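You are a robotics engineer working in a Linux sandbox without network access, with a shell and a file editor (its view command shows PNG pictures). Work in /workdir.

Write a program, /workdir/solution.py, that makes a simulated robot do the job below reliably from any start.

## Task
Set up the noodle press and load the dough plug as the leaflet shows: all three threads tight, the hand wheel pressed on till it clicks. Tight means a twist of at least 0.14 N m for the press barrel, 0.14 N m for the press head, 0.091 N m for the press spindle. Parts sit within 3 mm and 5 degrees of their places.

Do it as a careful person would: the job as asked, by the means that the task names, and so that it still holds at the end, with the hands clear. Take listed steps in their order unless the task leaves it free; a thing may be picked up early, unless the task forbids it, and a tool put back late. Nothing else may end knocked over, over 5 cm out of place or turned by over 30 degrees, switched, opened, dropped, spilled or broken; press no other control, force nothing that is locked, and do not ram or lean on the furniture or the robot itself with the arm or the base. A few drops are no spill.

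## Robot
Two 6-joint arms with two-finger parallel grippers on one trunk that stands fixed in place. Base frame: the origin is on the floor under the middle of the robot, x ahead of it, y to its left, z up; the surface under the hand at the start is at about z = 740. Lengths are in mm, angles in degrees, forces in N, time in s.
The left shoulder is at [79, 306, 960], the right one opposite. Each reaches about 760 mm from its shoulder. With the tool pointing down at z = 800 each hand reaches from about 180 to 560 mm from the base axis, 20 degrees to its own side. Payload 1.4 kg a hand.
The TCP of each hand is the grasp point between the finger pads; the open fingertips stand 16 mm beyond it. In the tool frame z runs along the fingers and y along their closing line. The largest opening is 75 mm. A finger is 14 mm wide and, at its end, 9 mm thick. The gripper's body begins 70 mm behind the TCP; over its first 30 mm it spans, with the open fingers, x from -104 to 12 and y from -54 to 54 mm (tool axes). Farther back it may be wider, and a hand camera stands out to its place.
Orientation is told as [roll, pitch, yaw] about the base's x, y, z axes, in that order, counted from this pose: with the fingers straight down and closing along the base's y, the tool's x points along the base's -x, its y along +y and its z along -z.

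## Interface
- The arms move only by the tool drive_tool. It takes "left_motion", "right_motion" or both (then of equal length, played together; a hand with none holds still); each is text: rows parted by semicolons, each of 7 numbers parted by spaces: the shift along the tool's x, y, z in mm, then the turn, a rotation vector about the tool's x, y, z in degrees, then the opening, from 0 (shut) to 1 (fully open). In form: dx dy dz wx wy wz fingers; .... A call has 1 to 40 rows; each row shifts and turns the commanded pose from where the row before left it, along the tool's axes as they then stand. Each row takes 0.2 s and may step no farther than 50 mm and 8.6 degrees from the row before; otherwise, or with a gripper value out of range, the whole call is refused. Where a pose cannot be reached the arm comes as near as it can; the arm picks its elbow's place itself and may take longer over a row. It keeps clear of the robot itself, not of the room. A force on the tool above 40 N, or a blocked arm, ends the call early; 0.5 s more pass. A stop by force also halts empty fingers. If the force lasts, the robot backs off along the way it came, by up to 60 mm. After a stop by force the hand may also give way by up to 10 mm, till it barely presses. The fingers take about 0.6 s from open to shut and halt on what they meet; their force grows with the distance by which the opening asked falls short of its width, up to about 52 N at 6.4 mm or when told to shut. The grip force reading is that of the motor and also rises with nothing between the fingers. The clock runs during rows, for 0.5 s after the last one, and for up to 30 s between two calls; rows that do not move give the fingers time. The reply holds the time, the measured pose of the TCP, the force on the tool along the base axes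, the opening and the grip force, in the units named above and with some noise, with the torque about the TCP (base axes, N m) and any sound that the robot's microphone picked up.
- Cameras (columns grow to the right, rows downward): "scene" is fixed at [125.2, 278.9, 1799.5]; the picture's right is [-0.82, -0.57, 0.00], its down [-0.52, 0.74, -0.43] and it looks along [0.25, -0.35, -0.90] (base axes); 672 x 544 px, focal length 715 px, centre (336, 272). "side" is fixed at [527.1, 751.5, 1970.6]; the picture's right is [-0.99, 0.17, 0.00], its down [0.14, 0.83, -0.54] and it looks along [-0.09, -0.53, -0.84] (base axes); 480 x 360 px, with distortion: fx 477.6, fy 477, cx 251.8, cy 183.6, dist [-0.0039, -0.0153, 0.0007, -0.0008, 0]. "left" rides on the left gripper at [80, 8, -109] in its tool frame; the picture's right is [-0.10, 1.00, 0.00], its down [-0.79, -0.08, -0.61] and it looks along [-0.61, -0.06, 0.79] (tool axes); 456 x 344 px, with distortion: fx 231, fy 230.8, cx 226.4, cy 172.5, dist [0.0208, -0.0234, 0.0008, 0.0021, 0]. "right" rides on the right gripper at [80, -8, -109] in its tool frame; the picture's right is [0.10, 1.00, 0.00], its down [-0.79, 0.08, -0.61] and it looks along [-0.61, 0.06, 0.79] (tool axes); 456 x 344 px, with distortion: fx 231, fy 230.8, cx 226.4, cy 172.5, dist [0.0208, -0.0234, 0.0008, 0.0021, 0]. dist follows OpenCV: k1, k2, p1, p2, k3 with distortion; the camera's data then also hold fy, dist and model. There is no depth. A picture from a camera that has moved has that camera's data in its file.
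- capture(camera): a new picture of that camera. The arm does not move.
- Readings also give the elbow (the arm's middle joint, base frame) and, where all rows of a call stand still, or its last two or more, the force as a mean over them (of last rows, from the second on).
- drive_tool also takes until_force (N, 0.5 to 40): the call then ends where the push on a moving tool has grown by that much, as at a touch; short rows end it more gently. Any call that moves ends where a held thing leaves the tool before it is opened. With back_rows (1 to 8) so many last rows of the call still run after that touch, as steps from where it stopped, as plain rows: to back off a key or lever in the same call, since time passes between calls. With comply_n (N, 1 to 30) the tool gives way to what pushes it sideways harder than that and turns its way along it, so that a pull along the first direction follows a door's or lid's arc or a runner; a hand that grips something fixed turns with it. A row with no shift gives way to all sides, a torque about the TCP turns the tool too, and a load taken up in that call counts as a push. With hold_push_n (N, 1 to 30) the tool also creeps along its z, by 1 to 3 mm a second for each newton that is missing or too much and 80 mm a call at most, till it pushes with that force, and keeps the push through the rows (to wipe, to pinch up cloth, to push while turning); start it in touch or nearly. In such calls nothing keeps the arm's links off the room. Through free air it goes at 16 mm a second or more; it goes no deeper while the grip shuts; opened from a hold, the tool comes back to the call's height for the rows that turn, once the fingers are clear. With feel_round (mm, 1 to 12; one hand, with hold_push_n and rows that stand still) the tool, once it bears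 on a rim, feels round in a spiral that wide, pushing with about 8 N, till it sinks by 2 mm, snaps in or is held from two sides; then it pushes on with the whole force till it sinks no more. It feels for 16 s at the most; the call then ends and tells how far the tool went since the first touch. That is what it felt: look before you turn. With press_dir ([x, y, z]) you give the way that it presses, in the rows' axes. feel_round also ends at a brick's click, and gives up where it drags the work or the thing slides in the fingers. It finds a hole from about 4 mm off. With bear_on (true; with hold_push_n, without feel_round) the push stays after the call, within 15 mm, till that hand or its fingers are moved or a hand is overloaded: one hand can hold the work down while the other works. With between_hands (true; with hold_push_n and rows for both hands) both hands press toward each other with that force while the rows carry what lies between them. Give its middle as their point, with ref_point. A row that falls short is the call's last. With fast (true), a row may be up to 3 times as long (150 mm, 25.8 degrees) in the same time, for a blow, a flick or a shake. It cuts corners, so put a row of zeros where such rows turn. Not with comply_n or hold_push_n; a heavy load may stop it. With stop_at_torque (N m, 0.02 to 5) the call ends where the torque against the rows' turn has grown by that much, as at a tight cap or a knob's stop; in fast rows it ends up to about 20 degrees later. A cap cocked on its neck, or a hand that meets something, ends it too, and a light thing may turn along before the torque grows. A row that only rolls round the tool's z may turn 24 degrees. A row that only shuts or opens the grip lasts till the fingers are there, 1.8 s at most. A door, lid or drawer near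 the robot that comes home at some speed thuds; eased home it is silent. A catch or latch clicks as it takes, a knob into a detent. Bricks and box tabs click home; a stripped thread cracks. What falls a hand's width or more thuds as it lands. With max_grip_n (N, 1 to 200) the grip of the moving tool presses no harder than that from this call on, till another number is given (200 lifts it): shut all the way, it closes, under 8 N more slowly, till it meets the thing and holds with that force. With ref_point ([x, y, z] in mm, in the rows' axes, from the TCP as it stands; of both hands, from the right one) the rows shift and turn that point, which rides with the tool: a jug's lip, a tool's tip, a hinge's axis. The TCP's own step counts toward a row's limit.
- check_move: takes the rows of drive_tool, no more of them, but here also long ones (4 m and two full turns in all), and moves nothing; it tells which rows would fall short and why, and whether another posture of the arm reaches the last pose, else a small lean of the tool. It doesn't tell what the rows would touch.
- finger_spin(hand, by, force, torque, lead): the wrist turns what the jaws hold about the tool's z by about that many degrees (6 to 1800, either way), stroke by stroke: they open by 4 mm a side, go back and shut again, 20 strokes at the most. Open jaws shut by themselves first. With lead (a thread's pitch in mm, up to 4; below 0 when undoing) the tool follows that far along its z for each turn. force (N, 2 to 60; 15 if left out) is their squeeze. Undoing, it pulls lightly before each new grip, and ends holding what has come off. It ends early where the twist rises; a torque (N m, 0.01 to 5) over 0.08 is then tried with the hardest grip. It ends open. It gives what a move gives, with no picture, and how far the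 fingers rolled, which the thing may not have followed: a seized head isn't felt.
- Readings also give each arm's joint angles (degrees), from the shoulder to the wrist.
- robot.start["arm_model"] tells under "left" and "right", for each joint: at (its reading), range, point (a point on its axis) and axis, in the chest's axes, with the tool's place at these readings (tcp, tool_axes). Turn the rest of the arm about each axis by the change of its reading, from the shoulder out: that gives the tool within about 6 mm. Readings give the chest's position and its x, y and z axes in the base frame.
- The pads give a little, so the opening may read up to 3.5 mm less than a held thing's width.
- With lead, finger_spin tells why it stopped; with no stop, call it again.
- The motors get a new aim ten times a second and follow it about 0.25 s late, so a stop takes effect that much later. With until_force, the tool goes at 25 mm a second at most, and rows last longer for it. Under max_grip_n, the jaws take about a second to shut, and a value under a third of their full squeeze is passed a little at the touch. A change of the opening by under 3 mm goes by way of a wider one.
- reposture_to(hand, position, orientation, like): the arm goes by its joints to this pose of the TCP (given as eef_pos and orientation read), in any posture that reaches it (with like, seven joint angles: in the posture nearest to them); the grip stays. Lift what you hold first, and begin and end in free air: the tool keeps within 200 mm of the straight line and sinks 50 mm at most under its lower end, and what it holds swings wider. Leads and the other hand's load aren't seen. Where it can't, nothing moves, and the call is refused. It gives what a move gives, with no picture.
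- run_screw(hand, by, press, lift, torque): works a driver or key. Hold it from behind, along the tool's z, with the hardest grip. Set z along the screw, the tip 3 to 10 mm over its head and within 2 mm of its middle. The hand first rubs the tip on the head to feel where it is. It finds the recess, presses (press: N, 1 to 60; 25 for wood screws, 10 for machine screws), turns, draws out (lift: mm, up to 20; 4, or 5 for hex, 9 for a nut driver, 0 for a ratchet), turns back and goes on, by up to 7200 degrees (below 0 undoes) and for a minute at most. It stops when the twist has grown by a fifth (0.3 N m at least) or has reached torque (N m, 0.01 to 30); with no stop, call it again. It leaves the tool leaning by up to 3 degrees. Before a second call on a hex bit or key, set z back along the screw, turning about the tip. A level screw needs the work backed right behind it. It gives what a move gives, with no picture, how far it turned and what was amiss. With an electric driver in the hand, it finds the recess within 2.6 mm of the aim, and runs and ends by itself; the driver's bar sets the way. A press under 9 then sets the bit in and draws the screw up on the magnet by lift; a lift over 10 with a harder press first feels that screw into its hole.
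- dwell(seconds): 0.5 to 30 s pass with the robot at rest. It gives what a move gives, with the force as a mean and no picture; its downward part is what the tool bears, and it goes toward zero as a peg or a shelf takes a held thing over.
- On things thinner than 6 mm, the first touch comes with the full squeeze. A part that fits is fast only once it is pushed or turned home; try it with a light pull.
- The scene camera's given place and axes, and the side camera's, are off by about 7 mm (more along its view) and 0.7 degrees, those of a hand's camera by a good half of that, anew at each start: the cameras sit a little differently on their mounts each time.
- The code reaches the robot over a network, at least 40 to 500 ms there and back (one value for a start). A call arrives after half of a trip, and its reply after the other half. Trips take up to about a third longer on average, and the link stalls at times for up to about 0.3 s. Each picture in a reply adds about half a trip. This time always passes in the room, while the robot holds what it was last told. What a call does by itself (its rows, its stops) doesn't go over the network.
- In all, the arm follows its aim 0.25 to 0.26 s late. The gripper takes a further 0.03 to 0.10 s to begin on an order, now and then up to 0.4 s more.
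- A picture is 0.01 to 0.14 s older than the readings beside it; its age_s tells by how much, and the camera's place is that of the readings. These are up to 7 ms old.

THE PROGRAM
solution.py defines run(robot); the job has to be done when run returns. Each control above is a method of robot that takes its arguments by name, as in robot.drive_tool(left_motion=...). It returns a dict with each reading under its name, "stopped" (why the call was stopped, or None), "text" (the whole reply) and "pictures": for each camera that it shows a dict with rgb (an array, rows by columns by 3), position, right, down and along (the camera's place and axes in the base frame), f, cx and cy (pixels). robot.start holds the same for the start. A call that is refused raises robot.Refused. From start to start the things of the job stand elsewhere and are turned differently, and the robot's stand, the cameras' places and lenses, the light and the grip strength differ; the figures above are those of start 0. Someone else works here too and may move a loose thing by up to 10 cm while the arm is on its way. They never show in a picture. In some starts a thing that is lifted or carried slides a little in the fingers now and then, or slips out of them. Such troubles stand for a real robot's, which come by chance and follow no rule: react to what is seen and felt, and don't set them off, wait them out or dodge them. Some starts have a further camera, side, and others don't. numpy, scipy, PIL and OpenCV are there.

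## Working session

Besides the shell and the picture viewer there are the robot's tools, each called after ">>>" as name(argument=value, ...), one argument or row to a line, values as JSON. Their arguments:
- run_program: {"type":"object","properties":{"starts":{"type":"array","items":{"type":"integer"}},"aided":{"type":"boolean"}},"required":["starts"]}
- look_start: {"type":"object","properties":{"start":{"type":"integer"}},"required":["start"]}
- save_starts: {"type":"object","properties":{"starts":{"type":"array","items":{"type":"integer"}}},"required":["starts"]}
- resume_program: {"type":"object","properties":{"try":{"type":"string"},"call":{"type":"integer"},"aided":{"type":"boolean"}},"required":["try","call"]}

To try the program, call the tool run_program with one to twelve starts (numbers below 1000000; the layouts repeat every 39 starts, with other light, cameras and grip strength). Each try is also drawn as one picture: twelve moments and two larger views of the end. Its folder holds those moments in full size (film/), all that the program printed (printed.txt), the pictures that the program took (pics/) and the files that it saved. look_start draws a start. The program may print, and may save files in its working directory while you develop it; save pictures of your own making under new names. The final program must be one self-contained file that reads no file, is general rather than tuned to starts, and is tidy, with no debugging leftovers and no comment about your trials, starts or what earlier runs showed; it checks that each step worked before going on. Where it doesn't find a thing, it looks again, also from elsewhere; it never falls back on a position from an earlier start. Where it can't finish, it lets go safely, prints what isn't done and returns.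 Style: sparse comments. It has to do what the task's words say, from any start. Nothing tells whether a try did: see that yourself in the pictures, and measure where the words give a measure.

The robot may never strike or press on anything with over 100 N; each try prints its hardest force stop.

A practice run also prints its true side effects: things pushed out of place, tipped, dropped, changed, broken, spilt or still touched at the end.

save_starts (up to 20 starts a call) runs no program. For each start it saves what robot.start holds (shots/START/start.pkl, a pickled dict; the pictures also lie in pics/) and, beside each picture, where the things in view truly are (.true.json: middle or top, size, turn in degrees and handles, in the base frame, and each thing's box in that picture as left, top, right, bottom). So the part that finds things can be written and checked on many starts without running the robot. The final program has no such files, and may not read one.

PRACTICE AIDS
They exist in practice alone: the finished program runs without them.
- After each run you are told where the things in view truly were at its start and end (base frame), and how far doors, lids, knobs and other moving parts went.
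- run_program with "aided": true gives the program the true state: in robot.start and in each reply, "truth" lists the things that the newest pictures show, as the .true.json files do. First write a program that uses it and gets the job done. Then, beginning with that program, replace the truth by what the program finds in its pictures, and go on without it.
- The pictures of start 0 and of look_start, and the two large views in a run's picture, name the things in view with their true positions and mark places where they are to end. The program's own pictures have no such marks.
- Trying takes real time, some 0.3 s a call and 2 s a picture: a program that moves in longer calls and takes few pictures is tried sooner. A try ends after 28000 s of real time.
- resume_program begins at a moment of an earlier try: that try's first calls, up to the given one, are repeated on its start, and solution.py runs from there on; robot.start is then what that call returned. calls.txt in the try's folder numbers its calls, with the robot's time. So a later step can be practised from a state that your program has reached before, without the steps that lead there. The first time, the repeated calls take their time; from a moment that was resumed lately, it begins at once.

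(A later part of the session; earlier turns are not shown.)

>>> run_program(
  starts=[25,18,24,26,27,28,29,30,31,32,34,37],
  aided=true,
)

```text
start 25: the program ran to its end; ended at 1558 s after 674 calls; force stops 0; side effects: none; picture: runs/037_start25/film.png
truly, at the start (base frame, mm): press foot middle [394.0, -226.0, 756.0], turned 78.0 degrees; noodle dish middle [389.0, -25.0, 754.0], turned 163.0 degrees; press leg middle [549.0, 143.0, 790.0], turned -85.0 degrees; press leg middle [553.0, 93.0, 790.0], turned -85.0 degrees; press leg middle [557.0, 43.0, 790.0], turned -85.0 degrees; press cradle middle [391.0, 167.0, 748.0], turned 78.0 degrees; noodle die middle [336.0, -433.0, 749.0], turned -153.0 degrees; dough plug middle [417.0, -612.0, 760.0], turned 137.0 degrees; piston middle [553.0, -405.0, 755.0], turned -171.0 degrees; press barrel middle [466.0, -395.0, 778.0], turned 142.0 degrees; press head middle [580.0, -488.0, 757.0], turned 67.0 degrees; press spindle middle [752.0, 139.0, 767.0], turned -99.0 degrees; hand wheel middle [550.0, -263.0, 753.0], turned -157.0 degrees; chilli paste pot middle [344.0, 405.0, 753.0], turned -90.0 degrees; pot cap middle [434.0, 405.0, 745.0], turned -90.0 degrees; steamed leaf parcel middle [339.0, 533.0, 753.0], turned -93.0 degrees
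truly, at the end (base frame, mm): press foot middle [394.0, -226.0, 756.0], turned 78.0 degrees; noodle dish middle [394.0, -225.0, 768.0], turned 91.0 degrees; press leg middle [329.0, -212.0, 798.0], turned -129.0 degrees; press leg middle [438.0, -177.0, 799.0], turned -116.0 degrees; press leg middle [415.0, -289.0, 799.0], turned -102.0 degrees; press cradle middle [378.0, -223.0, 837.0], turned 78.0 degrees; noodle die middle [394.0, -226.0, 846.0], turned -94.0 degrees; dough plug middle [396.0, -227.0, 875.0], turned 155.0 degrees; piston middle [394.0, -226.0, 910.0], turned -125.0 degrees; press barrel middle [394.0, -226.0, 876.0], turned 161.0 degrees; press head middle [394.0, -226.0, 923.0], turned 114.0 degrees; press spindle middle [752.0, 139.0, 767.0], turned -99.0 degrees; hand wheel middle [550.0, -263.0, 753.0], turned -157.0 degrees; chilli paste pot middle [344.0, 405.0, 753.0], turned -90.0 degrees; steamed leaf parcel middle [339.0, 533.0, 753.0], turned -93.0 degrees; pot cap middle [434.0, 405.0, 745.0], turned -90.0 degrees
Trying again, as the spindle could not be reached.
Trying again, as the spindle could not be reached.
Trying again, as the spindle could not be reached.
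Trying again, as the spindle could not be reached.
Trying again, as the spindle could not be reached.
Trying again, as the spindle could not be reached.
Trying again, as the spindle could not be reached.
Trying again, as the spindle could not be reached.
Trying again, as the spindle could not be reached.
Trying again, as the spindle could not be reached.
Stopped, as the spindle could not be fitted. Not fitted: spindle, wheel.
cpu 343 calls 675

start 18: the program ran to its end; ended at 2631 s after 1297 calls; force stops 0; side effects: none; picture: runs/037_start18/film.png
truly, at the start (base frame, mm): press foot middle [523.0, 21.0, 756.0], turned -92.0 degrees; noodle dish middle [488.0, 183.0, 754.0], turned 107.0 degrees; press leg middle [639.0, 301.0, 790.0], turned -106.0 degrees; press leg middle [626.0, 253.0, 790.0], turned -106.0 degrees; press leg middle [612.0, 205.0, 790.0], turned -106.0 degrees; press cradle middle [463.0, 337.0, 748.0], turned 163.0 degrees; noodle die middle [364.0, -122.0, 749.0], turned 7.0 degrees; dough plug middle [678.0, -347.0, 760.0], turned 113.0 degrees; piston middle [380.0, -224.0, 755.0], turned 106.0 degrees; press barrel middle [520.0, -172.0, 778.0], turned -173.0 degrees; press head middle [464.0, -254.0, 757.0], turned -79.0 degrees; press spindle middle [619.0, 405.0, 767.0], turned 143.0 degrees; hand wheel middle [582.0, -305.0, 753.0], turned 99.0 degrees; chilli paste pot middle [394.0, 555.0, 753.0], turned -90.0 degrees; pot cap middle [484.0, 555.0, 745.0], turned -90.0 degrees; steamed leaf parcel middle [389.0, 683.0, 753.0], turned -93.0 degrees
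truly, at the end (base frame, mm): press foot middle [523.0, 21.0, 756.0], turned -92.0 degrees; noodle dish middle [521.0, 22.0, 768.0], turned 94.0 degrees; press leg middle [492.0, 79.0, 798.0], turned -133.0 degrees; press leg middle [488.0, -35.0, 798.0], turned -134.0 degrees; press leg middle [589.0, 20.0, 799.0], turned -125.0 degrees; press cradle middle [514.0, 7.0, 837.0], turned 148.0 degrees; noodle die middle [523.0, 21.0, 846.0], turned 35.0 degrees; dough plug middle [521.0, 20.0, 875.0], turned 145.0 degrees; piston middle [522.0, 21.0, 910.0], turned 115.0 degrees; press barrel middle [523.0, 21.0, 875.0], turned -117.0 degrees; press head middle [523.0, 21.0, 923.0], turned -7.0 degrees; press spindle middle [522.0, 21.0, 954.0], turned 134.0 degrees; hand wheel middle [377.0, -33.0, 758.0], turned 129.0 degrees; dough saucer middle [414.0, -380.0, 747.0], turned -90.0 degrees; chilli paste pot middle [394.0, 555.0, 753.0], turned -90.0 degrees; pot cap middle [484.0, 555.0, 745.0], turned -90.0 degrees
Trying again, as the right arm stopped in row 11 (right hand): the arm was blocked; the commanded pose is now the measured one.
Trying again, as the wheel did not go in.
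Trying again, as the wheel could not be lined up.
Trying again, as the wheel could not be lined up.
Trying again, as the wheel could not be lined up.
Stopped, as the wheel could not be fitted. Not fitted: wheel.
cpu 412 calls 1298

start 24: the program ran to its end; ended at 1191 s after 570 calls; force stops 0; side effects: none; picture: runs/037_start24/film.png
truly, at the start (base frame, mm): press foot middle [423.0, -133.0, 756.0], turned -84.0 degrees; noodle dish middle [397.0, 43.0, 754.0], turned -51.0 degrees; press leg middle [554.0, 225.0, 790.0], turned -90.0 degrees; press leg middle [554.0, 175.0, 790.0], turned -90.0 degrees; press leg middle [554.0, 125.0, 790.0], turned -90.0 degrees; press cradle middle [418.0, 210.0, 748.0], turned 159.0 degrees; noodle die middle [536.0, -308.0, 749.0], turned 0.0 degrees; dough plug middle [305.0, -441.0, 760.0], turned 63.0 degrees; piston middle [333.0, -340.0, 755.0], turned -65.0 degrees; press barrel middle [430.0, -308.0, 778.0], turned 5.0 degrees; press head middle [577.0, -382.0, 757.0], turned -96.0 degrees; press spindle middle [576.0, -52.0, 767.0], turned -139.0 degrees; hand wheel middle [480.0, -401.0, 753.0], turned -91.0 degrees; chilli paste pot middle [344.0, 455.0, 753.0], turned -90.0 degrees; pot cap middle [434.0, 455.0, 745.0], turned -90.0 degrees; dough saucer middle [364.0, -480.0, 747.0], turned -90.0 degrees
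truly, at the end (base frame, mm): press foot middle [423.0, -133.0, 756.0], turned -84.0 degrees; noodle dish middle [422.0, -132.0, 768.0], turned -6.0 degrees; press leg middle [385.0, -79.0, 798.0], turned -132.0 degrees; press leg middle [396.0, -193.0, 798.0], turned -149.0 degrees; press leg middle [489.0, -126.0, 799.0], turned -138.0 degrees; press cradle middle [416.0, -148.0, 837.0], turned 156.0 degrees; noodle die middle [423.0, -133.0, 846.0], turned 5.0 degrees; dough plug middle [423.0, -133.0, 875.0], turned 115.0 degrees; piston middle [422.0, -133.0, 910.0], turned -23.0 degrees; press barrel middle [423.0, -133.0, 876.0], turned 40.0 degrees; press head middle [423.0, -133.0, 923.0], turned -13.0 degrees; press spindle middle [423.0, -133.0, 954.0], turned -57.0 degrees; hand wheel middle [423.0, -133.0, 984.0], turned -64.0 degrees; chilli paste pot middle [344.0, 455.0, 753.0], turned -90.0 degrees; dough saucer middle [364.0, -480.0, 747.0], turned -90.0 degrees; pot cap middle [434.0, 455.0, 745.0], turned -90.0 degrees
cpu 153 calls 571

start 26: the program ran to its end; ended at 1271 s after 587 calls; force stops 0; side effects: none; picture: runs/037_start26/film.png
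truly, at the start (base frame, mm): press foot middle [284.0, -39.0, 756.0], turned -92.0 degrees; noodle dish middle [315.0, 148.0, 754.0], turned 85.0 degrees; press leg middle [461.0, 327.0, 790.0], turned -102.0 degrees; press leg middle [450.0, 279.0, 790.0], turned -102.0 degrees; press leg middle [440.0, 230.0, 790.0], turned -102.0 degrees; press cradle middle [283.0, 334.0, 748.0], turned -159.0 degrees; noodle die middle [223.0, -213.0, 749.0], turned 139.0 degrees; dough plug middle [278.0, -543.0, 760.0], turned -80.0 degrees; piston middle [194.0, -323.0, 755.0], turned 153.0 degrees; press barrel middle [313.0, -255.0, 778.0], turned -47.0 degrees; press head middle [517.0, -385.0, 757.0], turned -14.0 degrees; press spindle middle [421.0, -19.0, 767.0], turned -49.0 degrees; hand wheel middle [380.0, -385.0, 753.0], turned 59.0 degrees; chilli paste pot middle [244.0, 505.0, 753.0], turned -90.0 degrees; pot cap middle [334.0, 505.0, 745.0], turned -90.0 degrees; dough saucer middle [264.0, -430.0, 747.0], turned -90.0 degrees
truly, at the end (base frame, mm): press foot middle [284.0, -39.0, 756.0], turned -92.0 degrees; noodle dish middle [283.0, -41.0, 768.0], turned 91.0 degrees; press leg middle [253.0, 19.0, 798.0], turned -157.0 degrees; press leg middle [249.0, -95.0, 798.0], turned -179.0 degrees; press leg middle [350.0, -41.0, 798.0], turned -166.0 degrees; press cradle middle [275.0, -53.0, 837.0], turned 148.0 degrees; noodle die middle [284.0, -39.0, 846.0], turned 145.0 degrees; dough plug middle [282.0, -41.0, 875.0], turned -12.0 degrees; piston middle [284.0, -38.0, 910.0], turned -77.0 degrees; press barrel middle [284.0, -39.0, 875.0], turned -9.0 degrees; press head middle [284.0, -39.0, 923.0], turned 28.0 degrees; press spindle middle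 [283.0, -39.0, 954.0], turned -29.0 degrees; hand wheel middle [283.0, -39.0, 984.0], turned 139.0 degrees; dough saucer middle [264.0, -430.0, 747.0], turned -90.0 degrees; chilli paste pot middle [244.0, 505.0, 753.0], turned -90.0 degrees; pot cap middle [334.0, 505.0, 745.0], turned -90.0 degrees
Trying again, as the right arm stopped in row 9 (right hand): the held thing left the tool; the commanded pose is now the measured one.
cpu 156 calls 588

start 27: the program ran to its end; ended at 1472 s after 612 calls; force stops 0; side effects: none; picture: runs/037_start27/film.png
truly, at the start (base frame, mm): press foot middle [294.0, -118.0, 756.0], turned -105.0 degrees; noodle dish middle [299.0, 65.0, 754.0], turned -107.0 degrees; press leg middle [460.0, 181.0, 790.0], turned -88.0 degrees; press leg middle [461.0, 131.0, 790.0], turned -88.0 degrees; press leg middle [463.0, 81.0, 790.0], turned -88.0 degrees; press cradle middle [267.0, 262.0, 748.0], turned -81.0 degrees; noodle die middle [208.0, -361.0, 749.0], turned -82.0 degrees; dough plug middle [367.0, -410.0, 760.0], turned -49.0 degrees; piston middle [459.0, -90.0, 755.0], turned 102.0 degrees; press barrel middle [470.0, -171.0, 778.0], turned 179.0 degrees; press head middle [307.0, -329.0, 757.0], turned -94.0 degrees; press spindle middle [409.0, 304.0, 767.0], turned 105.0 degrees; hand wheel middle [476.0, -258.0, 753.0], turned -162.0 degrees; pot cap middle [334.0, 455.0, 745.0], turned -90.0 degrees; chilli paste pot middle [244.0, 455.0, 753.0], turned -90.0 degrees; thumb nut middle [439.0, 460.0, 748.0], turned -90.0 degrees
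truly, at the end (base frame, mm): press foot middle [294.0, -118.0, 756.0], turned -105.0 degrees; noodle dish middle [294.0, -116.0, 768.0], turned -150.0 degrees; press leg middle [276.0, -54.0, 798.0], turned -148.0 degrees; press leg middle [247.0, -165.0, 798.0], turned -164.0 degrees; press leg middle [357.0, -135.0, 799.0], turned -90.0 degrees; press cradle middle [309.0, -122.0, 837.0], turned -105.0 degrees; noodle die middle [293.0, -118.0, 846.0], turned -18.0 degrees; dough plug middle [291.0, -119.0, 875.0], turned 2.0 degrees; piston middle [293.0, -117.0, 910.0], turned 109.0 degrees; press barrel middle [294.0, -118.0, 876.0], turned 173.0 degrees; press head middle [294.0, -118.0, 923.0], turned -82.0 degrees; press spindle middle [294.0, -118.0, 954.0], turned 87.0 degrees; hand wheel middle [294.0, -118.0, 984.0], turned -108.0 degrees; chilli paste pot middle [244.0, 455.0, 753.0], turned -90.0 degrees; dough saucer middle [264.0, -480.0, 747.0], turned -90.0 degrees; pot cap middle [334.0, 455.0, 745.0], turned -90.0 degrees
Trying again, as the leg slipped out.
cpu 168 calls 613

start 28: the program ran to its end; ended at 1192 s after 561 calls; force stops 0; side effects: none; picture: runs/037_start28/film.png
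truly, at the start (base frame, mm): press foot middle [332.0, -39.0, 756.0], turned -93.0 degrees; noodle dish middle [333.0, 153.0, 754.0], turned 56.0 degrees; press leg middle [517.0, 335.0, 790.0], turned -94.0 degrees; press leg middle [514.0, 285.0, 790.0], turned -94.0 degrees; press leg middle [510.0, 235.0, 790.0], turned -94.0 degrees; press cradle middle [346.0, 415.0, 748.0], turned -174.0 degrees; noodle die middle [277.0, -272.0, 749.0], turned -154.0 degrees; dough plug middle [264.0, -463.0, 760.0], turned 69.0 degrees; piston middle [441.0, -306.0, 755.0], turned -22.0 degrees; press barrel middle [494.0, -115.0, 778.0], turned -55.0 degrees; press head middle [460.0, -389.0, 757.0], turned -88.0 degrees; press spindle middle [491.0, 435.0, 767.0], turned -12.0 degrees; hand wheel middle [481.0, 57.0, 753.0], turned -70.0 degrees; pin rack middle [512.0, 260.0, 753.0], turned -94.0 degrees; dough saucer middle [314.0, -380.0, 747.0], turned -90.0 degrees; leaflet middle [680.0, -15.0, 873.0], turned -92.0 degrees
truly, at the end (base frame, mm): press foot middle [332.0, -39.0, 756.0], turned -93.0 degrees; noodle dish middle [333.0, -38.0, 768.0], turned 34.0 degrees; press leg middle [302.0, 20.0, 798.0], turned -135.0 degrees; press leg middle [296.0, -95.0, 798.0], turned -161.0 degrees; press leg middle [398.0, -43.0, 798.0], turned -136.0 degrees; press cradle middle [323.0, -53.0, 837.0], turned 147.0 degrees; piston middle [331.0, -38.0, 910.0], turned 17.0 degrees; press barrel middle [332.0, -39.0, 876.0], turned 12.0 degrees; press head middle [332.0, -39.0, 923.0], turned -22.0 degrees; press spindle middle [332.0, -39.0, 954.0], turned -37.0 degrees; hand wheel middle [332.0, -39.0, 984.0], turned -80.0 degrees; dough saucer middle [314.0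, -380.0, 747.0], turned -90.0 degrees; chilli paste pot middle [294.0, 555.0, 753.0], turned -90.0 degrees; pot cap middle [384.0, 555.0, 745.0], turned -90.0 degrees; steamed leaf parcel middle [289.0, 683.0, 753.0], turned -93.0 degrees; thumb nut middle [489.0, 560.0, 748.0], turned -90.0 degrees
cpu 155 calls 562

start 29: the program ran to its end; ended at 1332 s after 570 calls; force stops 0; side effects: none; picture: runs/037_start29/film.png
truly, at the start (base frame, mm): press foot middle [399.0, 33.0, 756.0], turned -89.0 degrees; noodle dish middle [412.0, 225.0, 754.0], turned -145.0 degrees; press leg middle [554.0, 375.0, 790.0], turned -90.0 degrees; press leg middle [554.0, 325.0, 790.0], turned -90.0 degrees; press leg middle [554.0, 275.0, 790.0], turned -90.0 degrees; press cradle middle [404.0, 388.0, 748.0], turned 104.0 degrees; noodle die middle [397.0, -233.0, 749.0], turned -176.0 degrees; dough plug middle [345.0, -125.0, 760.0], turned 74.0 degrees; piston middle [577.0, 5.0, 755.0], turned 87.0 degrees; press barrel middle [542.0, 86.0, 778.0], turned 156.0 degrees; press head middle [562.0, -230.0, 757.0], turned 126.0 degrees; press spindle middle [608.0, 232.0, 767.0], turned -114.0 degrees; hand wheel middle [491.0, -133.0, 753.0], turned 103.0 degrees; chilli paste pot middle [344.0, 605.0, 753.0], turned -90.0 degrees; pot cap middle [434.0, 605.0, 745.0], turned -90.0 degrees; steamed leaf parcel middle [339.0, 733.0, 753.0], turned -93.0 degrees
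truly, at the end (base frame, mm): press foot middle [399.0, 33.0, 756.0], turned -89.0 degrees; noodle dish middle [398.0, 33.0, 768.0], turned -165.0 degrees; press leg middle [365.0, 89.0, 798.0], turned -139.0 degrees; press leg middle [368.0, -25.0, 798.0], turned -155.0 degrees; press leg middle [465.0, 34.0, 798.0], turned -125.0 degrees; press cradle middle [391.0, 47.0, 837.0], turned 31.0 degrees; noodle die middle [399.0, 32.0, 846.0], turned -147.0 degrees; dough plug middle [398.0, 35.0, 875.0], turned 93.0 degrees; piston middle [399.0, 32.0, 910.0], turned 110.0 degrees; press barrel middle [399.0, 33.0, 876.0], turned 157.0 degrees; press head middle [399.0, 33.0, 923.0], turned -150.0 degrees; press spindle middle [399.0, 33.0, 954.0], turned -107.0 degrees; hand wheel middle [400.0, 33.0, 984.0], turned 137.0 degrees; dough saucer middle [364.0, -330.0, 747.0], turned -90.0 degrees; chilli paste pot middle [344.0, 605.0, 753.0], turned -90.0 degrees; pin rack middle [553.0, 300.0, 753.0], turned -90.0 degrees
cpu 166 calls 571

start 30: the program ran to its end; ended at 1213 s after 553 calls; force stops 0; side effects: none; picture: runs/037_start30/film.png
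truly, at the start (base frame, mm): press foot middle [292.0, -49.0, 756.0], turned -91.0 degrees; noodle dish middle [312.0, 198.0, 754.0], turned -89.0 degrees; press leg middle [441.0, 347.0, 790.0], turned -86.0 degrees; press leg middle [445.0, 298.0, 790.0], turned -86.0 degrees; press leg middle [449.0, 248.0, 790.0], turned -86.0 degrees; press cradle middle [300.0, 357.0, 748.0], turned -166.0 degrees; noodle die middle [400.0, -246.0, 749.0], turned 168.0 degrees; dough plug middle [298.0, -472.0, 760.0], turned 113.0 degrees; piston middle [451.0, -101.0, 755.0], turned 56.0 degrees; press barrel middle [335.0, 89.0, 778.0], turned -96.0 degrees; press head middle [449.0, -330.0, 757.0], turned -57.0 degrees; press spindle middle [453.0, 42.0, 767.0], turned -6.0 degrees; hand wheel middle [274.0, -255.0, 753.0], turned 11.0 degrees; pin rack middle [447.0, 273.0, 753.0], turned -86.0 degrees; dough saucer middle [264.0, -380.0, 747.0], turned -90.0 degrees; leaflet middle [634.0, -17.0, 873.0], turned -92.0 degrees
truly, at the end (base frame, mm): press foot middle [292.0, -49.0, 756.0], turned -91.0 degrees; noodle dish middle [290.0, -48.0, 768.0], turned -131.0 degrees; press leg middle [259.0, 9.0, 799.0], turned -156.0 degrees; press leg middle [257.0, -105.0, 799.0], turned -139.0 degrees; press leg middle [357.0, -50.0, 798.0], turned -145.0 degrees; press cradle middle [283.0, -63.0, 837.0], turned 149.0 degrees; noodle die middle [291.0, -49.0, 846.0], turned -163.0 degrees; dough plug middle [290.0, -50.0, 875.0], turned 160.0 degrees; piston middle [291.0, -49.0, 910.0], turned 73.0 degrees; press barrel middle [291.0, -49.0, 876.0], turned -91.0 degrees; press head middle [291.0, -49.0, 923.0], turned 0.0 degrees; press spindle middle [291.0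, -49.0, 954.0], turned 0.0 degrees; hand wheel middle [291.0, -49.0, 984.0], turned -42.0 degrees; dough saucer middle [264.0, -380.0, 747.0], turned -90.0 degrees; chilli paste pot middle [244.0, 555.0, 753.0], turned -90.0 degrees; pot cap middle [334.0, 555.0, 745.0], turned -90.0 degrees
cpu 151 calls 554

start 31: the program ran to its end; ended at 1468 s after 631 calls; force stops 0; side effects: none; picture: runs/037_start31/film.png
truly, at the start (base frame, mm): press foot middle [403.0, -166.0, 756.0], turned -94.0 degrees; noodle dish middle [357.0, 0.0, 754.0], turned 67.0 degrees; press leg middle [563.0, 121.0, 790.0], turned -103.0 degrees; press leg middle [552.0, 72.0, 790.0], turned -103.0 degrees; press leg middle [541.0, 23.0, 790.0], turned -103.0 degrees; press cradle middle [400.0, 172.0, 748.0], turned 91.0 degrees; noodle die middle [540.0, -325.0, 749.0], turned -169.0 degrees; dough plug middle [519.0, -609.0, 760.0], turned -58.0 degrees; piston middle [549.0, -243.0, 755.0], turned -119.0 degrees; press barrel middle [497.0, -512.0, 778.0], turned -51.0 degrees; press head middle [431.0, -400.0, 757.0], turned 51.0 degrees; press spindle middle [734.0, 124.0, 767.0], turned 84.0 degrees; hand wheel middle [600.0, -432.0, 753.0], turned 171.0 degrees; dough saucer middle [364.0, -530.0, 747.0], turned -90.0 degrees; pin rack middle [546.0, 48.0, 753.0], turned -103.0 degrees
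truly, at the end (base frame, mm): press foot middle [403.0, -166.0, 756.0], turned -94.0 degrees; noodle dish middle [404.0, -165.0, 768.0], turned -9.0 degrees; press leg middle [375.0, -105.0, 799.0], turned -143.0 degrees; press leg middle [365.0, -219.0, 799.0], turned -158.0 degrees; press leg middle [469.0, -170.0, 798.0], turned -139.0 degrees; press cradle middle [396.0, -149.0, 837.0], turned 25.0 degrees; noodle die middle [403.0, -165.0, 846.0], turned -155.0 degrees; piston middle [404.0, -164.0, 910.0], turned -110.0 degrees; press barrel middle [403.0, -164.0, 876.0], turned 3.0 degrees; press head middle [403.0, -164.0, 923.0], turned 98.0 degrees; press spindle middle [403.0, -164.0, 954.0], turned 108.0 degrees; hand wheel middle [403.0, -165.0, 984.0], turned -132.0 degrees; chilli paste pot middle [344.0, 405.0, 753.0], turned -90.0 degrees; steamed leaf parcel middle [339.0, 533.0, 753.0], turned -93.0 degrees; dough saucer middle [364.0, -530.0, 747.0], turned -90.0 degrees; pot cap middle [434.0, 405.0, 745.0], turned -90.0 degrees
cpu 165 calls 632

start 32: the program ran to its end; ended at 1236 s after 519 calls; force stops 0; side effects: none; picture: runs/037_start32/film.png
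truly, at the start (base frame, mm): press foot middle [304.0, -180.0, 756.0], turned -98.0 degrees; noodle dish middle [241.0, 8.0, 754.0], turned -89.0 degrees; press leg middle [464.0, 221.0, 790.0], turned -105.0 degrees; press leg middle [451.0, 173.0, 790.0], turned -105.0 degrees; press leg middle [438.0, 124.0, 790.0], turned -105.0 degrees; press cradle middle [273.0, 167.0, 748.0], turned 91.0 degrees; noodle die middle [406.0, -520.0, 749.0], turned -163.0 degrees; dough plug middle [218.0, -321.0, 760.0], turned -158.0 degrees; piston middle [461.0, -395.0, 755.0], turned 153.0 degrees; press barrel middle [374.0, -331.0, 778.0], turned -69.0 degrees; press head middle [479.0, -142.0, 757.0], turned -165.0 degrees; press spindle middle [430.0, -48.0, 767.0], turned 97.0 degrees; hand wheel middle [465.0, -267.0, 753.0], turned 134.0 degrees; pot cap middle [334.0, 405.0, 745.0], turned -90.0 degrees; chilli paste pot middle [244.0, 405.0, 753.0], turned -90.0 degrees; thumb nut middle [439.0, 410.0, 748.0], turned -90.0 degrees
truly, at the end (base frame, mm): press foot middle [304.0, -180.0, 756.0], turned -98.0 degrees; noodle dish middle [303.0, -180.0, 768.0], turned -36.0 degrees; press leg middle [280.0, -118.0, 799.0], turned -159.0 degrees; press leg middle [263.0, -231.0, 799.0], turned -169.0 degrees; press leg middle [369.0, -189.0, 798.0], turned -150.0 degrees; press cradle middle [298.0, -164.0, 837.0], turned 21.0 degrees; dough plug middle [303.0, -181.0, 875.0], turned -142.0 degrees; piston middle [303.0, -179.0, 910.0], turned -171.0 degrees; press barrel middle [304.0, -179.0, 876.0], turned -49.0 degrees; press head middle [304.0, -179.0, 923.0], turned -143.0 degrees; press spindle middle [304.0, -179.0, 954.0], turned 159.0 degrees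; hand wheel middle [303.0, -179.0, 984.0], turned 172.0 degrees; chilli paste pot middle [244.0, 405.0, 753.0], turned -90.0 degrees; pot cap middle [334.0, 405.0, 745.0], turned -90.0 degrees; dough saucer middle [264.0, -530.0, 747.0], turned -90.0 degrees; thumb nut middle [439.0, 410.0, 748.0], turned -90.0 degrees
cpu 163 calls 520

start 34: the program ran to its end; ended at 1461 s after 574 calls; force stops 0; side effects: none; picture: runs/037_start34/film.png
truly, at the start (base frame, mm): press foot middle [354.0, -131.0, 756.0], turned -80.0 degrees; noodle dish middle [465.0, 65.0, 754.0], turned 159.0 degrees; press leg middle [571.0, 183.0, 790.0], turned -86.0 degrees; press leg middle [575.0, 133.0, 790.0], turned -86.0 degrees; press leg middle [578.0, 84.0, 790.0], turned -86.0 degrees; press cradle middle [448.0, 231.0, 748.0], turned 91.0 degrees; noodle die middle [505.0, -369.0, 749.0], turned 45.0 degrees; dough plug middle [507.0, -455.0, 760.0], turned 125.0 degrees; piston middle [301.0, -322.0, 755.0], turned -159.0 degrees; press barrel middle [385.0, -335.0, 778.0], turned -113.0 degrees; press head middle [591.0, -403.0, 757.0], turned -68.0 degrees; press spindle middle [353.0, 87.0, 767.0], turned 81.0 degrees; hand wheel middle [585.0, -109.0, 753.0], turned -76.0 degrees; chilli paste pot middle [344.0, 455.0, 753.0], turned -90.0 degrees; pot cap middle [434.0, 455.0, 745.0], turned -90.0 degrees; steamed leaf parcel middle [339.0, 583.0, 753.0], turned -93.0 degrees
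truly, at the end (base frame, mm): press foot middle [354.0, -131.0, 756.0], turned -80.0 degrees; noodle dish middle [353.0, -131.0, 768.0], turned 132.0 degrees; press leg middle [311.0, -81.0, 798.0], turned -131.0 degrees; press leg middle [419.0, -119.0, 799.0], turned -137.0 degrees; press leg middle [332.0, -193.0, 798.0], turned -151.0 degrees; press cradle middle [343.0, -119.0, 837.0], turned 40.0 degrees; noodle die middle [353.0, -131.0, 846.0], turned 84.0 degrees; dough plug middle [354.0, -133.0, 875.0], turned 153.0 degrees; piston middle [353.0, -132.0, 910.0], turned -112.0 degrees; press barrel middle [354.0, -131.0, 876.0], turned -74.0 degrees; press head middle [354.0, -131.0, 923.0], turned 0.0 degrees; press spindle middle [354.0, -132.0, 954.0], turned 87.0 degrees; hand wheel middle [354.0, -132.0, 984.0], turned -65.0 degrees; chilli paste pot middle [344.0, 455.0, 753.0], turned -90.0 degrees; dough saucer middle [364.0, -480.0, 747.0], turned -90.0 degrees; pot cap middle [434.0, 455.0, 745.0], turned -90.0 degrees
Trying again, as the wheel could not be reached.
Trying again, as the wheel could not be reached.
Trying again, as the wheel could not be reached.
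Trying again, as the wheel could not be reached.
Trying again, as the wheel could not be reached.
cpu 178 calls 575

start 37: the program ran to its end; ended at 2866 s after 1203 calls; force stops 0; side effects: fc cover was pushed out of place; picture: runs/037_start37/film.png
truly, at the start (base frame, mm): press foot middle [415.0, 49.0, 756.0], turned -87.0 degrees; noodle dish middle [361.0, 219.0, 754.0], turned -101.0 degrees; press leg middle [581.0, 387.0, 790.0], turned -98.0 degrees; press leg middle [573.0, 338.0, 790.0], turned -98.0 degrees; press leg middle [566.0, 289.0, 790.0], turned -98.0 degrees; press cradle middle [371.0, 399.0, 748.0], turned 114.0 degrees; noodle die middle [369.0, -106.0, 749.0], turned 9.0 degrees; dough plug middle [357.0, -203.0, 760.0], turned 163.0 degrees; piston middle [562.0, 58.0, 755.0], turned -120.0 degrees; press barrel middle [452.0, -113.0, 778.0], turned 86.0 degrees; press head middle [484.0, -282.0, 757.0], turned -125.0 degrees; press spindle middle [613.0, 334.0, 767.0], turned 118.0 degrees; hand wheel middle [543.0, -163.0, 753.0], turned -50.0 degrees; chilli paste pot middle [344.0, 605.0, 753.0], turned -90.0 degrees; dough saucer middle [364.0, -330.0, 747.0], turned -90.0 degrees; pot cap middle [434.0, 605.0, 745.0], turned -90.0 degrees
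truly, at the end (base frame, mm): press foot middle [415.0, 49.0, 756.0], turned -87.0 degrees; noodle dish middle [414.0, 51.0, 768.0], turned -69.0 degrees; press leg middle [379.0, 104.0, 799.0], turned -138.0 degrees; press leg middle [385.0, -10.0, 799.0], turned -136.0 degrees; press leg middle [481.0, 53.0, 798.0], turned -120.0 degrees; press cradle middle [406.0, 63.0, 837.0], turned 33.0 degrees; noodle die middle [414.0, 48.0, 846.0], turned 124.0 degrees; dough plug middle [413.0, 46.0, 875.0], turned -160.0 degrees; piston middle [415.0, 48.0, 910.0], turned -129.0 degrees; press barrel middle [415.0, 49.0, 875.0], turned 120.0 degrees; press head middle [415.0, 49.0, 923.0], turned -56.0 degrees; press spindle middle [415.0, 49.0, 954.0], turned 136.0 degrees; hand wheel middle [358.0, -113.0, 767.0], turned -72.0 degrees; dough saucer middle [364.0, -330.0, 747.0], turned -90.0 degrees; pin rack middle [567.0, 315.0, 753.0], turned -97.0 degrees; thumb nut middle [536.0, 603.0, 748.0], turned -85.0 degrees
Trying again, as the right arm stopped in row 11 (right hand): the arm was blocked; the commanded pose is now the measured one.
Trying again, as the wheel could not be gripped.
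Trying again, as the wheel could not be gripped.
Trying again, as the wheel could not be gripped.
Trying again, as the wheel could not be gripped.
Trying again, as the wheel could not be reached.
Trying again, as the wheel could not be reached.
Trying again, as the wheel could not be reached.
Trying again, as the wheel could not be gripped.
Trying again, as the wheel could not be gripped.
Stopped, as the wheel could not be fitted. Not fitted: wheel.
cpu 650 calls 1204
```

```bash
cd /workdir; for s in 18 37 34; do echo "#### $s"; grep "wheel \[" runs/037_start$s/trace.txt | head -1; awk '/======== wheel/{p=1} p' runs/037_start$s/trace.txt | grep -v "  suspects\|^ *[0-9]* *[0-9.]* *shut" | head -42 | cut -c1-230; done
```

```text
#### 18
      wheel [585.5 -308.0 740.0] y38 l0.0 true[582 -305 740] t0 err[3.5 -3.0 0.0]
 644 1282.4 fit_part ======== wheel cpu148
 647 1290.7   track wheel True q0.77/119 best0.77 of 5 [580.4 -306.1 741.6] y38 l1.1 true[582 -305 740] t0 err[-1.6 -1.1 1.6]
 654 1301.4   track wheel True q0.74/123 best0.76 of 5 [579.9 -308.5 741.0] y38 l0.1 true[582 -305 740] t0 err[-2.1 -3.5 1.0]
 657 1305.8   take_hold right tilt48 q[-3 46 105 -14 80 -11] left[1.6 0.7 0.5 -0.0 0.4 0.2]
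 659 1308.2   load q0.83/129 best0.83 of 81   d [-2.4 0.2 1.0 -1.2 -1.5 0.2] [572.5 -310.1 770.6] y38 l0.5 true[578 -307 767] t1 err[-5.5 -3.1 3.6]
 659 1308.2 put berth [524.0 22.0 970.9] y-29 l0.0
 662 1319.9   load q0.83/128 best0.84 of 81   d [0.5 -0.2 -0.1 -0.1 -0.3 -0.0] [522.3 21.0 1020.3] y61 l0.2 true[524 22 1017] t2 err[-1.7 -1.0 3.3]
 662 1319.9   track spindle True q0.87/102 [524.5 24.2 927.7] y-29 l0.3 true[522 22 926] t0 err[2.5 2.2 1.7]
 667 1330.0   load q0.83/129 best0.84 of 81   d [0.4 -0.1 -0.1 0.2 0.0 -0.1] [523.6 24.9 993.0] y61 l0.4 true[525 27 990] t2 err[-1.4 -2.1 3.0]
 667 1330.0   track spindle True q0.83/105 [525.0 22.7 927.4] y-29 l0.6 true[522 22 926] t0 err[3.0 0.7 1.4]
 670 1336.2   load q0.81/129 best0.83 of 81   d [-0.0 -0.0 0.0 -0.1 0.0 0.0] [524.3 23.0 990.6] y61 l0.1 true[526 24 987] t2 err[-1.7 -1.0 3.6]
 670 1336.2   track spindle True q0.82/105 [525.2 23.9 927.3] y-29 l0.7 true[522 22 926] t0 err[3.2 1.9 1.3]
 670 1336.2   line_up (90, None) tilt46 q[34 38 54 45 91 -0] bias[-0.1 0.0 -0.2 -0.3 0.2 -0.3]
 674 1348.0   feel_round r1.7 f2.5 F[-1 -0 2] Mz0.02 w52.6 z1010.5 true[528 26 981] t1 err[-0.7 -2.1 1.8] 
 675 1351.6   feel_round r2.4 f3.5 F[2 0 3] Mz0.01 w52.6 z1010.1 true[528 25 980] t2 err[-1.4 -0.5 2.3] 
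 676 1355.6   feel_round r3.1 f4.5 F[2 1 6] Mz-0.01 w52.6 z1009.8 true[528 26 980] t2 err[-1.3 -1.3 2.1] 
 677 1360.0   feel_round r3.8 f5.5 F[0 -0 4] Mz-0.03 w52.6 z1009.5 true[529 26 980] t2 err[-2.2 -1.4 1.8] 
 678 1364.8   feel_round r4.5 f6.5 F[-1 -1 6] Mz0.01 w52.6 z1009.2 true[529 26 980] t2 err[-2.3 -1.3 1.4] 
 678 1364.8   sink !! False off[1.4 0.7 6.1] F[-1 -1 6] Mz0.01 w52.6 z1009.2 true[529 26 980] t2 err[-2.3 -1.3 1.4]
 679 1367.6   feel_round r1.0 f6.0 F[6 4 10] Mz0.02 w52.6 z1009.8 true[529 26 980] t2 err[-1.6 -2.1 2.0] 
 680 1370.4   feel_round r1.0 f10.0 F[1 0 10] Mz-0.03 w52.3 z1008.1 true[529 26 979] t3 err[-2.5 -1.5 1.4] 
 681 1373.7     play 11 !! topped in row 11 (right hand): the arm was blocked F[2 0 -0] Mz-0.02 w52.6 z1008.7 q5 -0 lag[0.0 0.0 0.0 0.0 0.0 0.0] true[537 31 970] t27 err[0.6 -0.5 11.1]
 681 1373.7 feel_round TROUBLE the right arm stopped in row 11 (right hand): the arm was blocked; the commanded pose is now the measured one
 681 1373.7 snap TROUBLE the right arm stopped in row 11 (right hand): the arm was blocked; the commanded pose is now the measured one
 681 1373.7 put TROUBLE the right arm stopped in row 11 (right hand): the arm was blocked; the commanded pose is now the measured one
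 681 1373.7 transfer TROUBLE the right arm stopped in row 11 (right hand): the arm was blocked; the commanded pose is now the measured one
 681 1373.7 recover !! wheel true[537 31 970] t27 err[-12.7 -8.0 20.6]
 682 1375.7 put !! halt [370.0 -40.0 740.0] y0 l0.0
 684 1381.4   load q0.50/150 best0.74 of 81  !! slid d [-10.4 5.6 9.5 1.4 0.9 14.4] [342.6 -60.7 790.0] y84 l4.9 true[354 -52 769] t32 err[-11.4 -8.7 21.0]
 691 1394.9   load q0.71/150 best0.73 of 81  !! slid d [-1.3 1.3 0.6 -0.2 -0.8 -3.4] [366.1 -41.6 752.0] y67 l1.0 true[380 -34 732] t28 err[-13.9 -7.6 20.0]
 698 1407.4   load q0.67/145 best0.73 of 81  !! slid d [0.4 -0.4 -2.9 -1.4 -2.4 25.5] [371.3 -39.9 749.3] y96 l3.1 true[385 -32 732] t28 err[-13.7 -7.9 17.3]
 703 1417.5   load q0.67/123 best0.76 of 81  !! slid d [3.6 -11.0 -0.7 -6.0 -0.3 -8.0] [380.5 -40.0 749.3] y62 l5.9 true[385 -38 731] t31 err[-4.5 -2.0 18.3]
 707 1425.6   load q0.73/98 best0.76 of 81  !! slid d [1.6 -3.4 -1.1 -1.2 -0.6 -3.2] [354.2 -50.8 775.3] y87 l2.2 true[354 -49 756] t40 err[0.2 -1.8 19.3]
 713 1437.1   load q0.68/99 best0.72 of 81  !! slid d [1.8 -2.3 -1.4 -0.3 -0.6 -4.6] [370.7 -38.4 747.7] y85 l0.4 true[369 -38 730] t38 err[1.7 -0.4 17.7]
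 716 1443.1   load q0.64/99 best0.68 of 81  !! slid d [-2.6 3.8 0.5 3.7 2.0 5.5] [365.1 -43.0 749.0] y96 l4.3 true[367 -40 731] t38 err[-1.9 -3.0 18.0]
 720 1450.9   load q0.73/102 best0.76 of 81  !! slid d [0.5 -2.2 0.4 -3.1 -0.4 -1.7] [371.2 -39.0 749.4] y88 l2.9 true[370 -37 732] t34 err[1.2 -2.0 17.4]
 724 1458.1   load q0.75/100 best0.76 of 81  !! slid d [0.5 -0.8 -0.3 -0.1 -0.5 -3.4] [350.5 -53.0 774.7] y87 l3.4 true[350 -52 756] t41 err[0.5 -1.0 18.7]
 730 1469.8   load q0.74/100 best0.75 of 81  !! slid d [0.3 -0.3 0.0 -0.3 -0.2 -0.2] [368.7 -39.5 750.2] y90 l0.3 true[367 -38 732] t37 err[1.7 -1.5 18.2]
 730 1469.8   line_up (90, None) tilt38 q[38 29 128 -12 87 -3] bias[-0.5 2.4 -2.2 -3.4 -0.1 -0.3]
 737 1485.8   feel_round r1.7 f2.5 F[0 1 3] Mz-0.02 w52.6 z771.1 true[371 -36 730] t37 err[2.7 -1.8 17.9] 
 738 1489.4   feel_round r2.4 f3.5 F[-0 0 2] Mz0.03 w52.6 z770.6 true[370 -37 730] t37 err[2.6 -1.4 17.4] 
 739 1493.4   feel_round r3.1 f4.5 F[0 0 5] Mz0.03 w52.6 z770.5 true[370 -37 730] t37 err[1.7 -1.8 17.3] 
#### 37
      wheel [545.6 -162.4 740.0] y9 l0.0 true[543 -163 740] t0 err[2.6 0.6 0.0]
 803 1883.0 fit_part ======== wheel cpu389
 806 1891.0   track wheel True q0.87/104 [544.4 -159.6 741.4] y10 l0.9 true[543 -163 740] t0 err[1.4 3.4 1.4]
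 810 1896.8   track wheel True q0.85/108 [544.8 -160.5 741.6] y10 l1.3 true[543 -163 740] t0 err[1.8 2.5 1.6]
 813 1901.0   take_hold right tilt35 q[12 46 94 9 75 -21] left[0.6 1.2 0.3 -0.0 0.4 -0.1]
 815 1903.3   load q0.80/86 best0.83 of 81  !! slid d [-7.6 -4.9 3.9 -0.7 1.5 -4.4] [534.7 -167.9 775.5] y6 l2.6 true[540 -165 770] t1 err[-5.3 -2.9 5.5]
 815 1903.3 put berth [416.9 51.0 971.0] y-31 l0.0
 818 1913.9   load q0.84/89 best0.84 of 81   d [-0.5 -0.5 0.2 -0.1 0.4 0.2] [415.5 49.6 1017.1] y9 l0.9 true[421 52 1012] t1 err[-5.5 -2.4 5.1]
 818 1913.9   track spindle True q0.85/101 [416.0 52.9 925.8] y-31 l0.4 true[415 49 926] t0 err[1.0 3.9 -0.2]
 825 1927.2   load q0.85/89 best0.86 of 81   d [-0.2 -0.2 0.0 0.2 0.1 -0.1] [416.1 52.9 988.3] y9 l0.3 true[421 57 983] t2 err[-4.9 -4.1 5.3]
 825 1927.2   track spindle True q0.80/100 [416.5 51.4 926.1] y-31 l0.3 true[415 49 926] t0 err[1.5 2.4 0.1]
 825 1927.2   line_up (40, None) tilt37 q[44 29 65 50 91 3] bias[-0.4 1.2 -2.5 1.4 -0.7 -0.3]
 832 1943.8   feel_round r1.7 f2.5 F[-1 -2 2] Mz-0.02 w52.8 z1010.3 true[423 57 981] t3 err[-5.2 -5.0 4.6] 
 833 1947.4   feel_round r2.4 f3.5 F[-2 -2 3] Mz0.00 w52.8 z1009.9 true[423 56 981] t2 err[-5.3 -4.2 4.3] 
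 834 1951.4   feel_round r3.1 f4.5 F[1 0 6] Mz0.03 w52.8 z1009.3 true[423 57 981] t2 err[-5.1 -5.0 3.7] 
 835 1955.7   feel_round r3.8 f5.5 F[0 1 7] Mz0.00 w52.8 z1009.1 true[423 56 981] t2 err[-5.5 -4.1 3.5] 
 836 1960.5   feel_round r4.5 f6.5 F[-2 -1 6] Mz-0.03 w52.8 z1008.8 true[424 57 981] t2 err[-6.3 -4.8 3.2] 
 836 1960.5   sink !! False off[1.3 0.8 10.1] F[-2 -1 6] Mz-0.03 w52.8 z1008.8 true[424 57 981] t2 err[-6.3 -4.8 3.2]
 837 1963.3   feel_round r1.0 f6.0 F[1 1 8] Mz-0.02 w52.8 z1008.8 true[424 57 981] t2 err[-5.9 -5.0 3.2] 
 838 1966.0   feel_round r1.0 f10.0 F[-1 -2 9] Mz-0.03 w52.8 z1008.0 true[424 57 981] t2 err[-6.4 -5.3 2.4] 
 839 1968.8   feel_round r1.0 f14.0 F[-1 -1 13] Mz-0.02 w52.8 z1006.1 true[424 57 981] t1 err[-7.1 -6.3 0.5] 
 840 1972.1     play 11 !! topped in row 11 (right hand): the arm was blocked F[-0 1 1] Mz-0.04 w52.5 z989.0 q5 3 lag[0.0 0.0 0.0 0.0 0.0 0.0] true[433 66 948] t48 err[-3.0 -1.7 16.2]
 840 1972.1 feel_round TROUBLE the right arm stopped in row 11 (right hand): the arm was blocked; the commanded pose is now the measured one
 840 1972.1 snap TROUBLE the right arm stopped in row 11 (right hand): the arm was blocked; the commanded pose is now the measured one
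 840 1972.1 put TROUBLE the right arm stopped in row 11 (right hand): the arm was blocked; the commanded pose is now the measured one
 840 1972.1 transfer TROUBLE the right arm stopped in row 11 (right hand): the arm was blocked; the commanded pose is now the measured one
 840 1972.1 recover !! wheel true[433 66 948] t48 err[-16.9 -13.1 40.3]
 841 1974.0 put !! halt [368.3 -105.8 740.0] y0 l0.0
 843 1979.7   load q0.62/99 best0.79 of 81  !! slid d [6.8 4.7 12.5 14.6 -21.6 1.0] [362.1 -115.2 789.4] y-1 l22.9 true[358 -117 758] t53 err[4.1 1.8 31.4]
 850 1993.2   load q0.40/67 best0.71 of 81  !! slid d [9.8 8.5 -19.0 2.5 -2.0 14.2] [370.7 -106.6 741.8] y14 l1.1 true[360 -118 733] t78 err[10.7 11.4 8.8]
 856 2004.6   load q0.71/76 best0.73 of 81   d [0.2 0.2 -0.2 0.5 -0.2 0.3] [368.0 -105.5 748.0] y1 l0.4 true[355 -111 739] t80 err[13.0 5.5 9.0]
 856 2004.6   line_up (0, None) tilt8 q[32 35 106 33 94 14] bias[0.4 1.1 -2.4 -1.4 -0.6 0.4]
 861 2017.6   feel_round r1.7 f2.5 F[-2 -1 3] Mz0.00 w52.5 z774.7 true[356 -112 733] t80 err[12.8 5.5 9.1] 
 862 2021.2   feel_round r2.4 f3.5 F[-0 -0 5] Mz0.01 w52.5 z774.6 true[356 -112 733] t79 err[12.6 5.8 9.1] 
 862 2021.2   sink True off[0.2 -0.5 2.1] F[-0 -0 5] Mz0.01 w52.5 z774.6 true[356 -112 733] t79 err[12.6 5.8 9.1]
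 866 2026.2 look_for !! spindle
 869 2033.7   track spindle True q0.82/102 [415.6 48.5 926.6] y-31 l0.6 true[415 49 926] t0 err[0.6 -0.5 0.6]
 871 2038.3   track wheel False q0.41/96 best0.48 of 5 [368.3 -105.8 740.0] y0 l0.0 true[358 -113 736] t90 err[10.3 7.2 4.0]
 871 2038.3 look_for !! wheel
 873 2041.2   track wheel False q0.47/96 best0.54 of 5 [368.3 -105.8 740.0] y0 l0.0 true[358 -113 736] t90 err[10.3 7.2 4.0]
 875 2044.1   track wheel False q0.46/110 best0.52 of 5 [368.3 -105.8 740.0] y0 l0.0 true[358 -113 736] t90 err[10.3 7.2 4.0]
 877 2048.5   track wheel False q0.68/92 best0.68 of 5 [368.3 -105.8 740.0] y0 l0.0 true[358 -113 736] t90 err[10.3 7.2 4.0]
 879 2051.2   track wheel False q0.59/97 best0.65 of 4 [368.3 -105.8 740.0] y0 l0.0 true[358 -113 736] t90 err[10.3 7.2 4.0]
#### 34
      wheel [586.3 -110.3 740.0] y44 l0.0 true[585 -109 740] t0 err[1.3 -1.3 0.0]
 511 1285.0 fit_part ======== wheel cpu144
 513 1290.7   track wheel True q0.36/97 best0.83 of 5 [721.8 -146.0 742.7] y46 l0.3 true[511 -64 740] t0 err[210.8 -82.0 2.7]
 513 1290.7   close_in !! False
 513 1290.7 take_hold TROUBLE the wheel could not be reached
 513 1290.7 transfer TROUBLE the wheel could not be reached
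 513 1290.7 recover !! wheel true[511 -64 740] t0 err[210.8 -82.0 2.7]
 515 1294.3 look_for !! spindle
 517 1298.8   track spindle True q0.87/96 [354.2 -131.5 926.1] y-36 l0.2 true[353 -132 927] t0 err[1.2 0.5 -0.9]
 517 1298.8 search !! wheel cpu145
 524 1322.1   examine q0.71/223 best0.71 of 4 None
 528 1329.7   examine q0.57/39 best0.83 of 12 [608.3 45.0 747.5] y-4 l47.0
 528 1329.7   search !! True [608.3 45.0 747.5] y-4 l47.0 true[511 -64 740] t0 err[97.3 109.0 7.5] cpu155
 528 1329.7 take_hold TROUBLE the wheel could not be reached
 528 1329.7 transfer TROUBLE the wheel could not be reached
 528 1329.7 recover !! wheel true[511 -64 740] t0 err[97.3 109.0 7.5]
 528 1329.7 look_for !! spindle
 531 1340.1   track spindle True q0.89/98 [354.4 -130.9 925.3] y-36 l0.4 true[353 -132 927] t0 err[1.4 1.1 -1.7]
 531 1340.1 take_hold TROUBLE the wheel could not be reached
 531 1340.1 transfer TROUBLE the wheel could not be reached
 531 1340.1 recover !! wheel true[511 -64 740] t0 err[97.3 109.0 7.5]
 531 1340.1 look_for !! spindle
 533 1346.0   track spindle True q0.88/97 [354.9 -131.0 924.8] y-36 l0.5 true[353 -132 927] t0 err[1.9 1.0 -2.2]
 533 1346.0 take_hold TROUBLE the wheel could not be reached
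 533 1346.0 transfer TROUBLE the wheel could not be reached
 533 1346.0 recover !! wheel true[511 -64 740] t0 err[97.3 109.0 7.5]
 533 1346.0 look_for !! spindle
 535 1352.0   track spindle True q0.89/97 [355.1 -130.6 924.5] y-36 l0.6 true[353 -132 927] t0 err[2.1 1.4 -2.5]
 535 1352.0 search !! wheel cpu164
 543 1383.2   examine q0.89/96 best0.90 of 22 [511.4 -62.6 739.1] y-17 l0.1
 543 1383.2   search !! True [511.4 -62.6 739.1] y-17 l0.1 true[511 -64 740] t0 err[0.4 1.4 -0.9] cpu173
 543 1383.2 take_hold TROUBLE the wheel could not be reached
 543 1383.2 transfer TROUBLE the wheel could not be reached
 543 1383.2 recover !! wheel true[511 -64 740] t0 err[0.4 1.4 -0.9]
 543 1383.2 look_for !! spindle
 545 1391.1   track spindle True q0.88/98 [355.3 -130.4 924.4] y-36 l0.6 true[353 -132 927] t0 err[2.3 1.6 -2.6]
 547 1397.0   track wheel True q0.88/87 [512.4 -64.7 739.2] y-17 l0.0 true[511 -64 740] t0 err[1.4 -0.7 -0.8]
 547 1397.0   track rack True q0.84/161 [571.0 102.3 742.9] y94 l0.4 true[574 109 740] t0 err[-3.0 -6.7 2.9]
 552 1406.5   track wheel True q0.87/55 [511.7 -63.5 739.2] y-17 l0.0 true[511 -64 740] t0 err[0.7 0.5 -0.8]
 555 1412.6   take_hold right tilt10 q[28 67 49 54 92 12] left[-0.9 1.1 -1.8 -0.1 -0.2 0.1]
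 557 1415.4   load q0.90/43 best0.91 of 81   d [1.4 0.1 1.7 0.3 -0.7 0.3] [510.5 -64.9 774.4] y-17 l0.4 true[509 -66 774] t1 err[1.5 1.1 0.4]
 557 1415.4 put berth [355.3 -130.4 968.4] y-36 l0.0
 560 1425.2   load q0.91/66 best0.91 of 81   d [-0.2 -0.0 0.2 -0.0 0.1 0.0] [354.9 -132.0 1012.9] y-7 l0.2 true[354 -133 1013] t1 err[0.9 1.0 -0.1]
```

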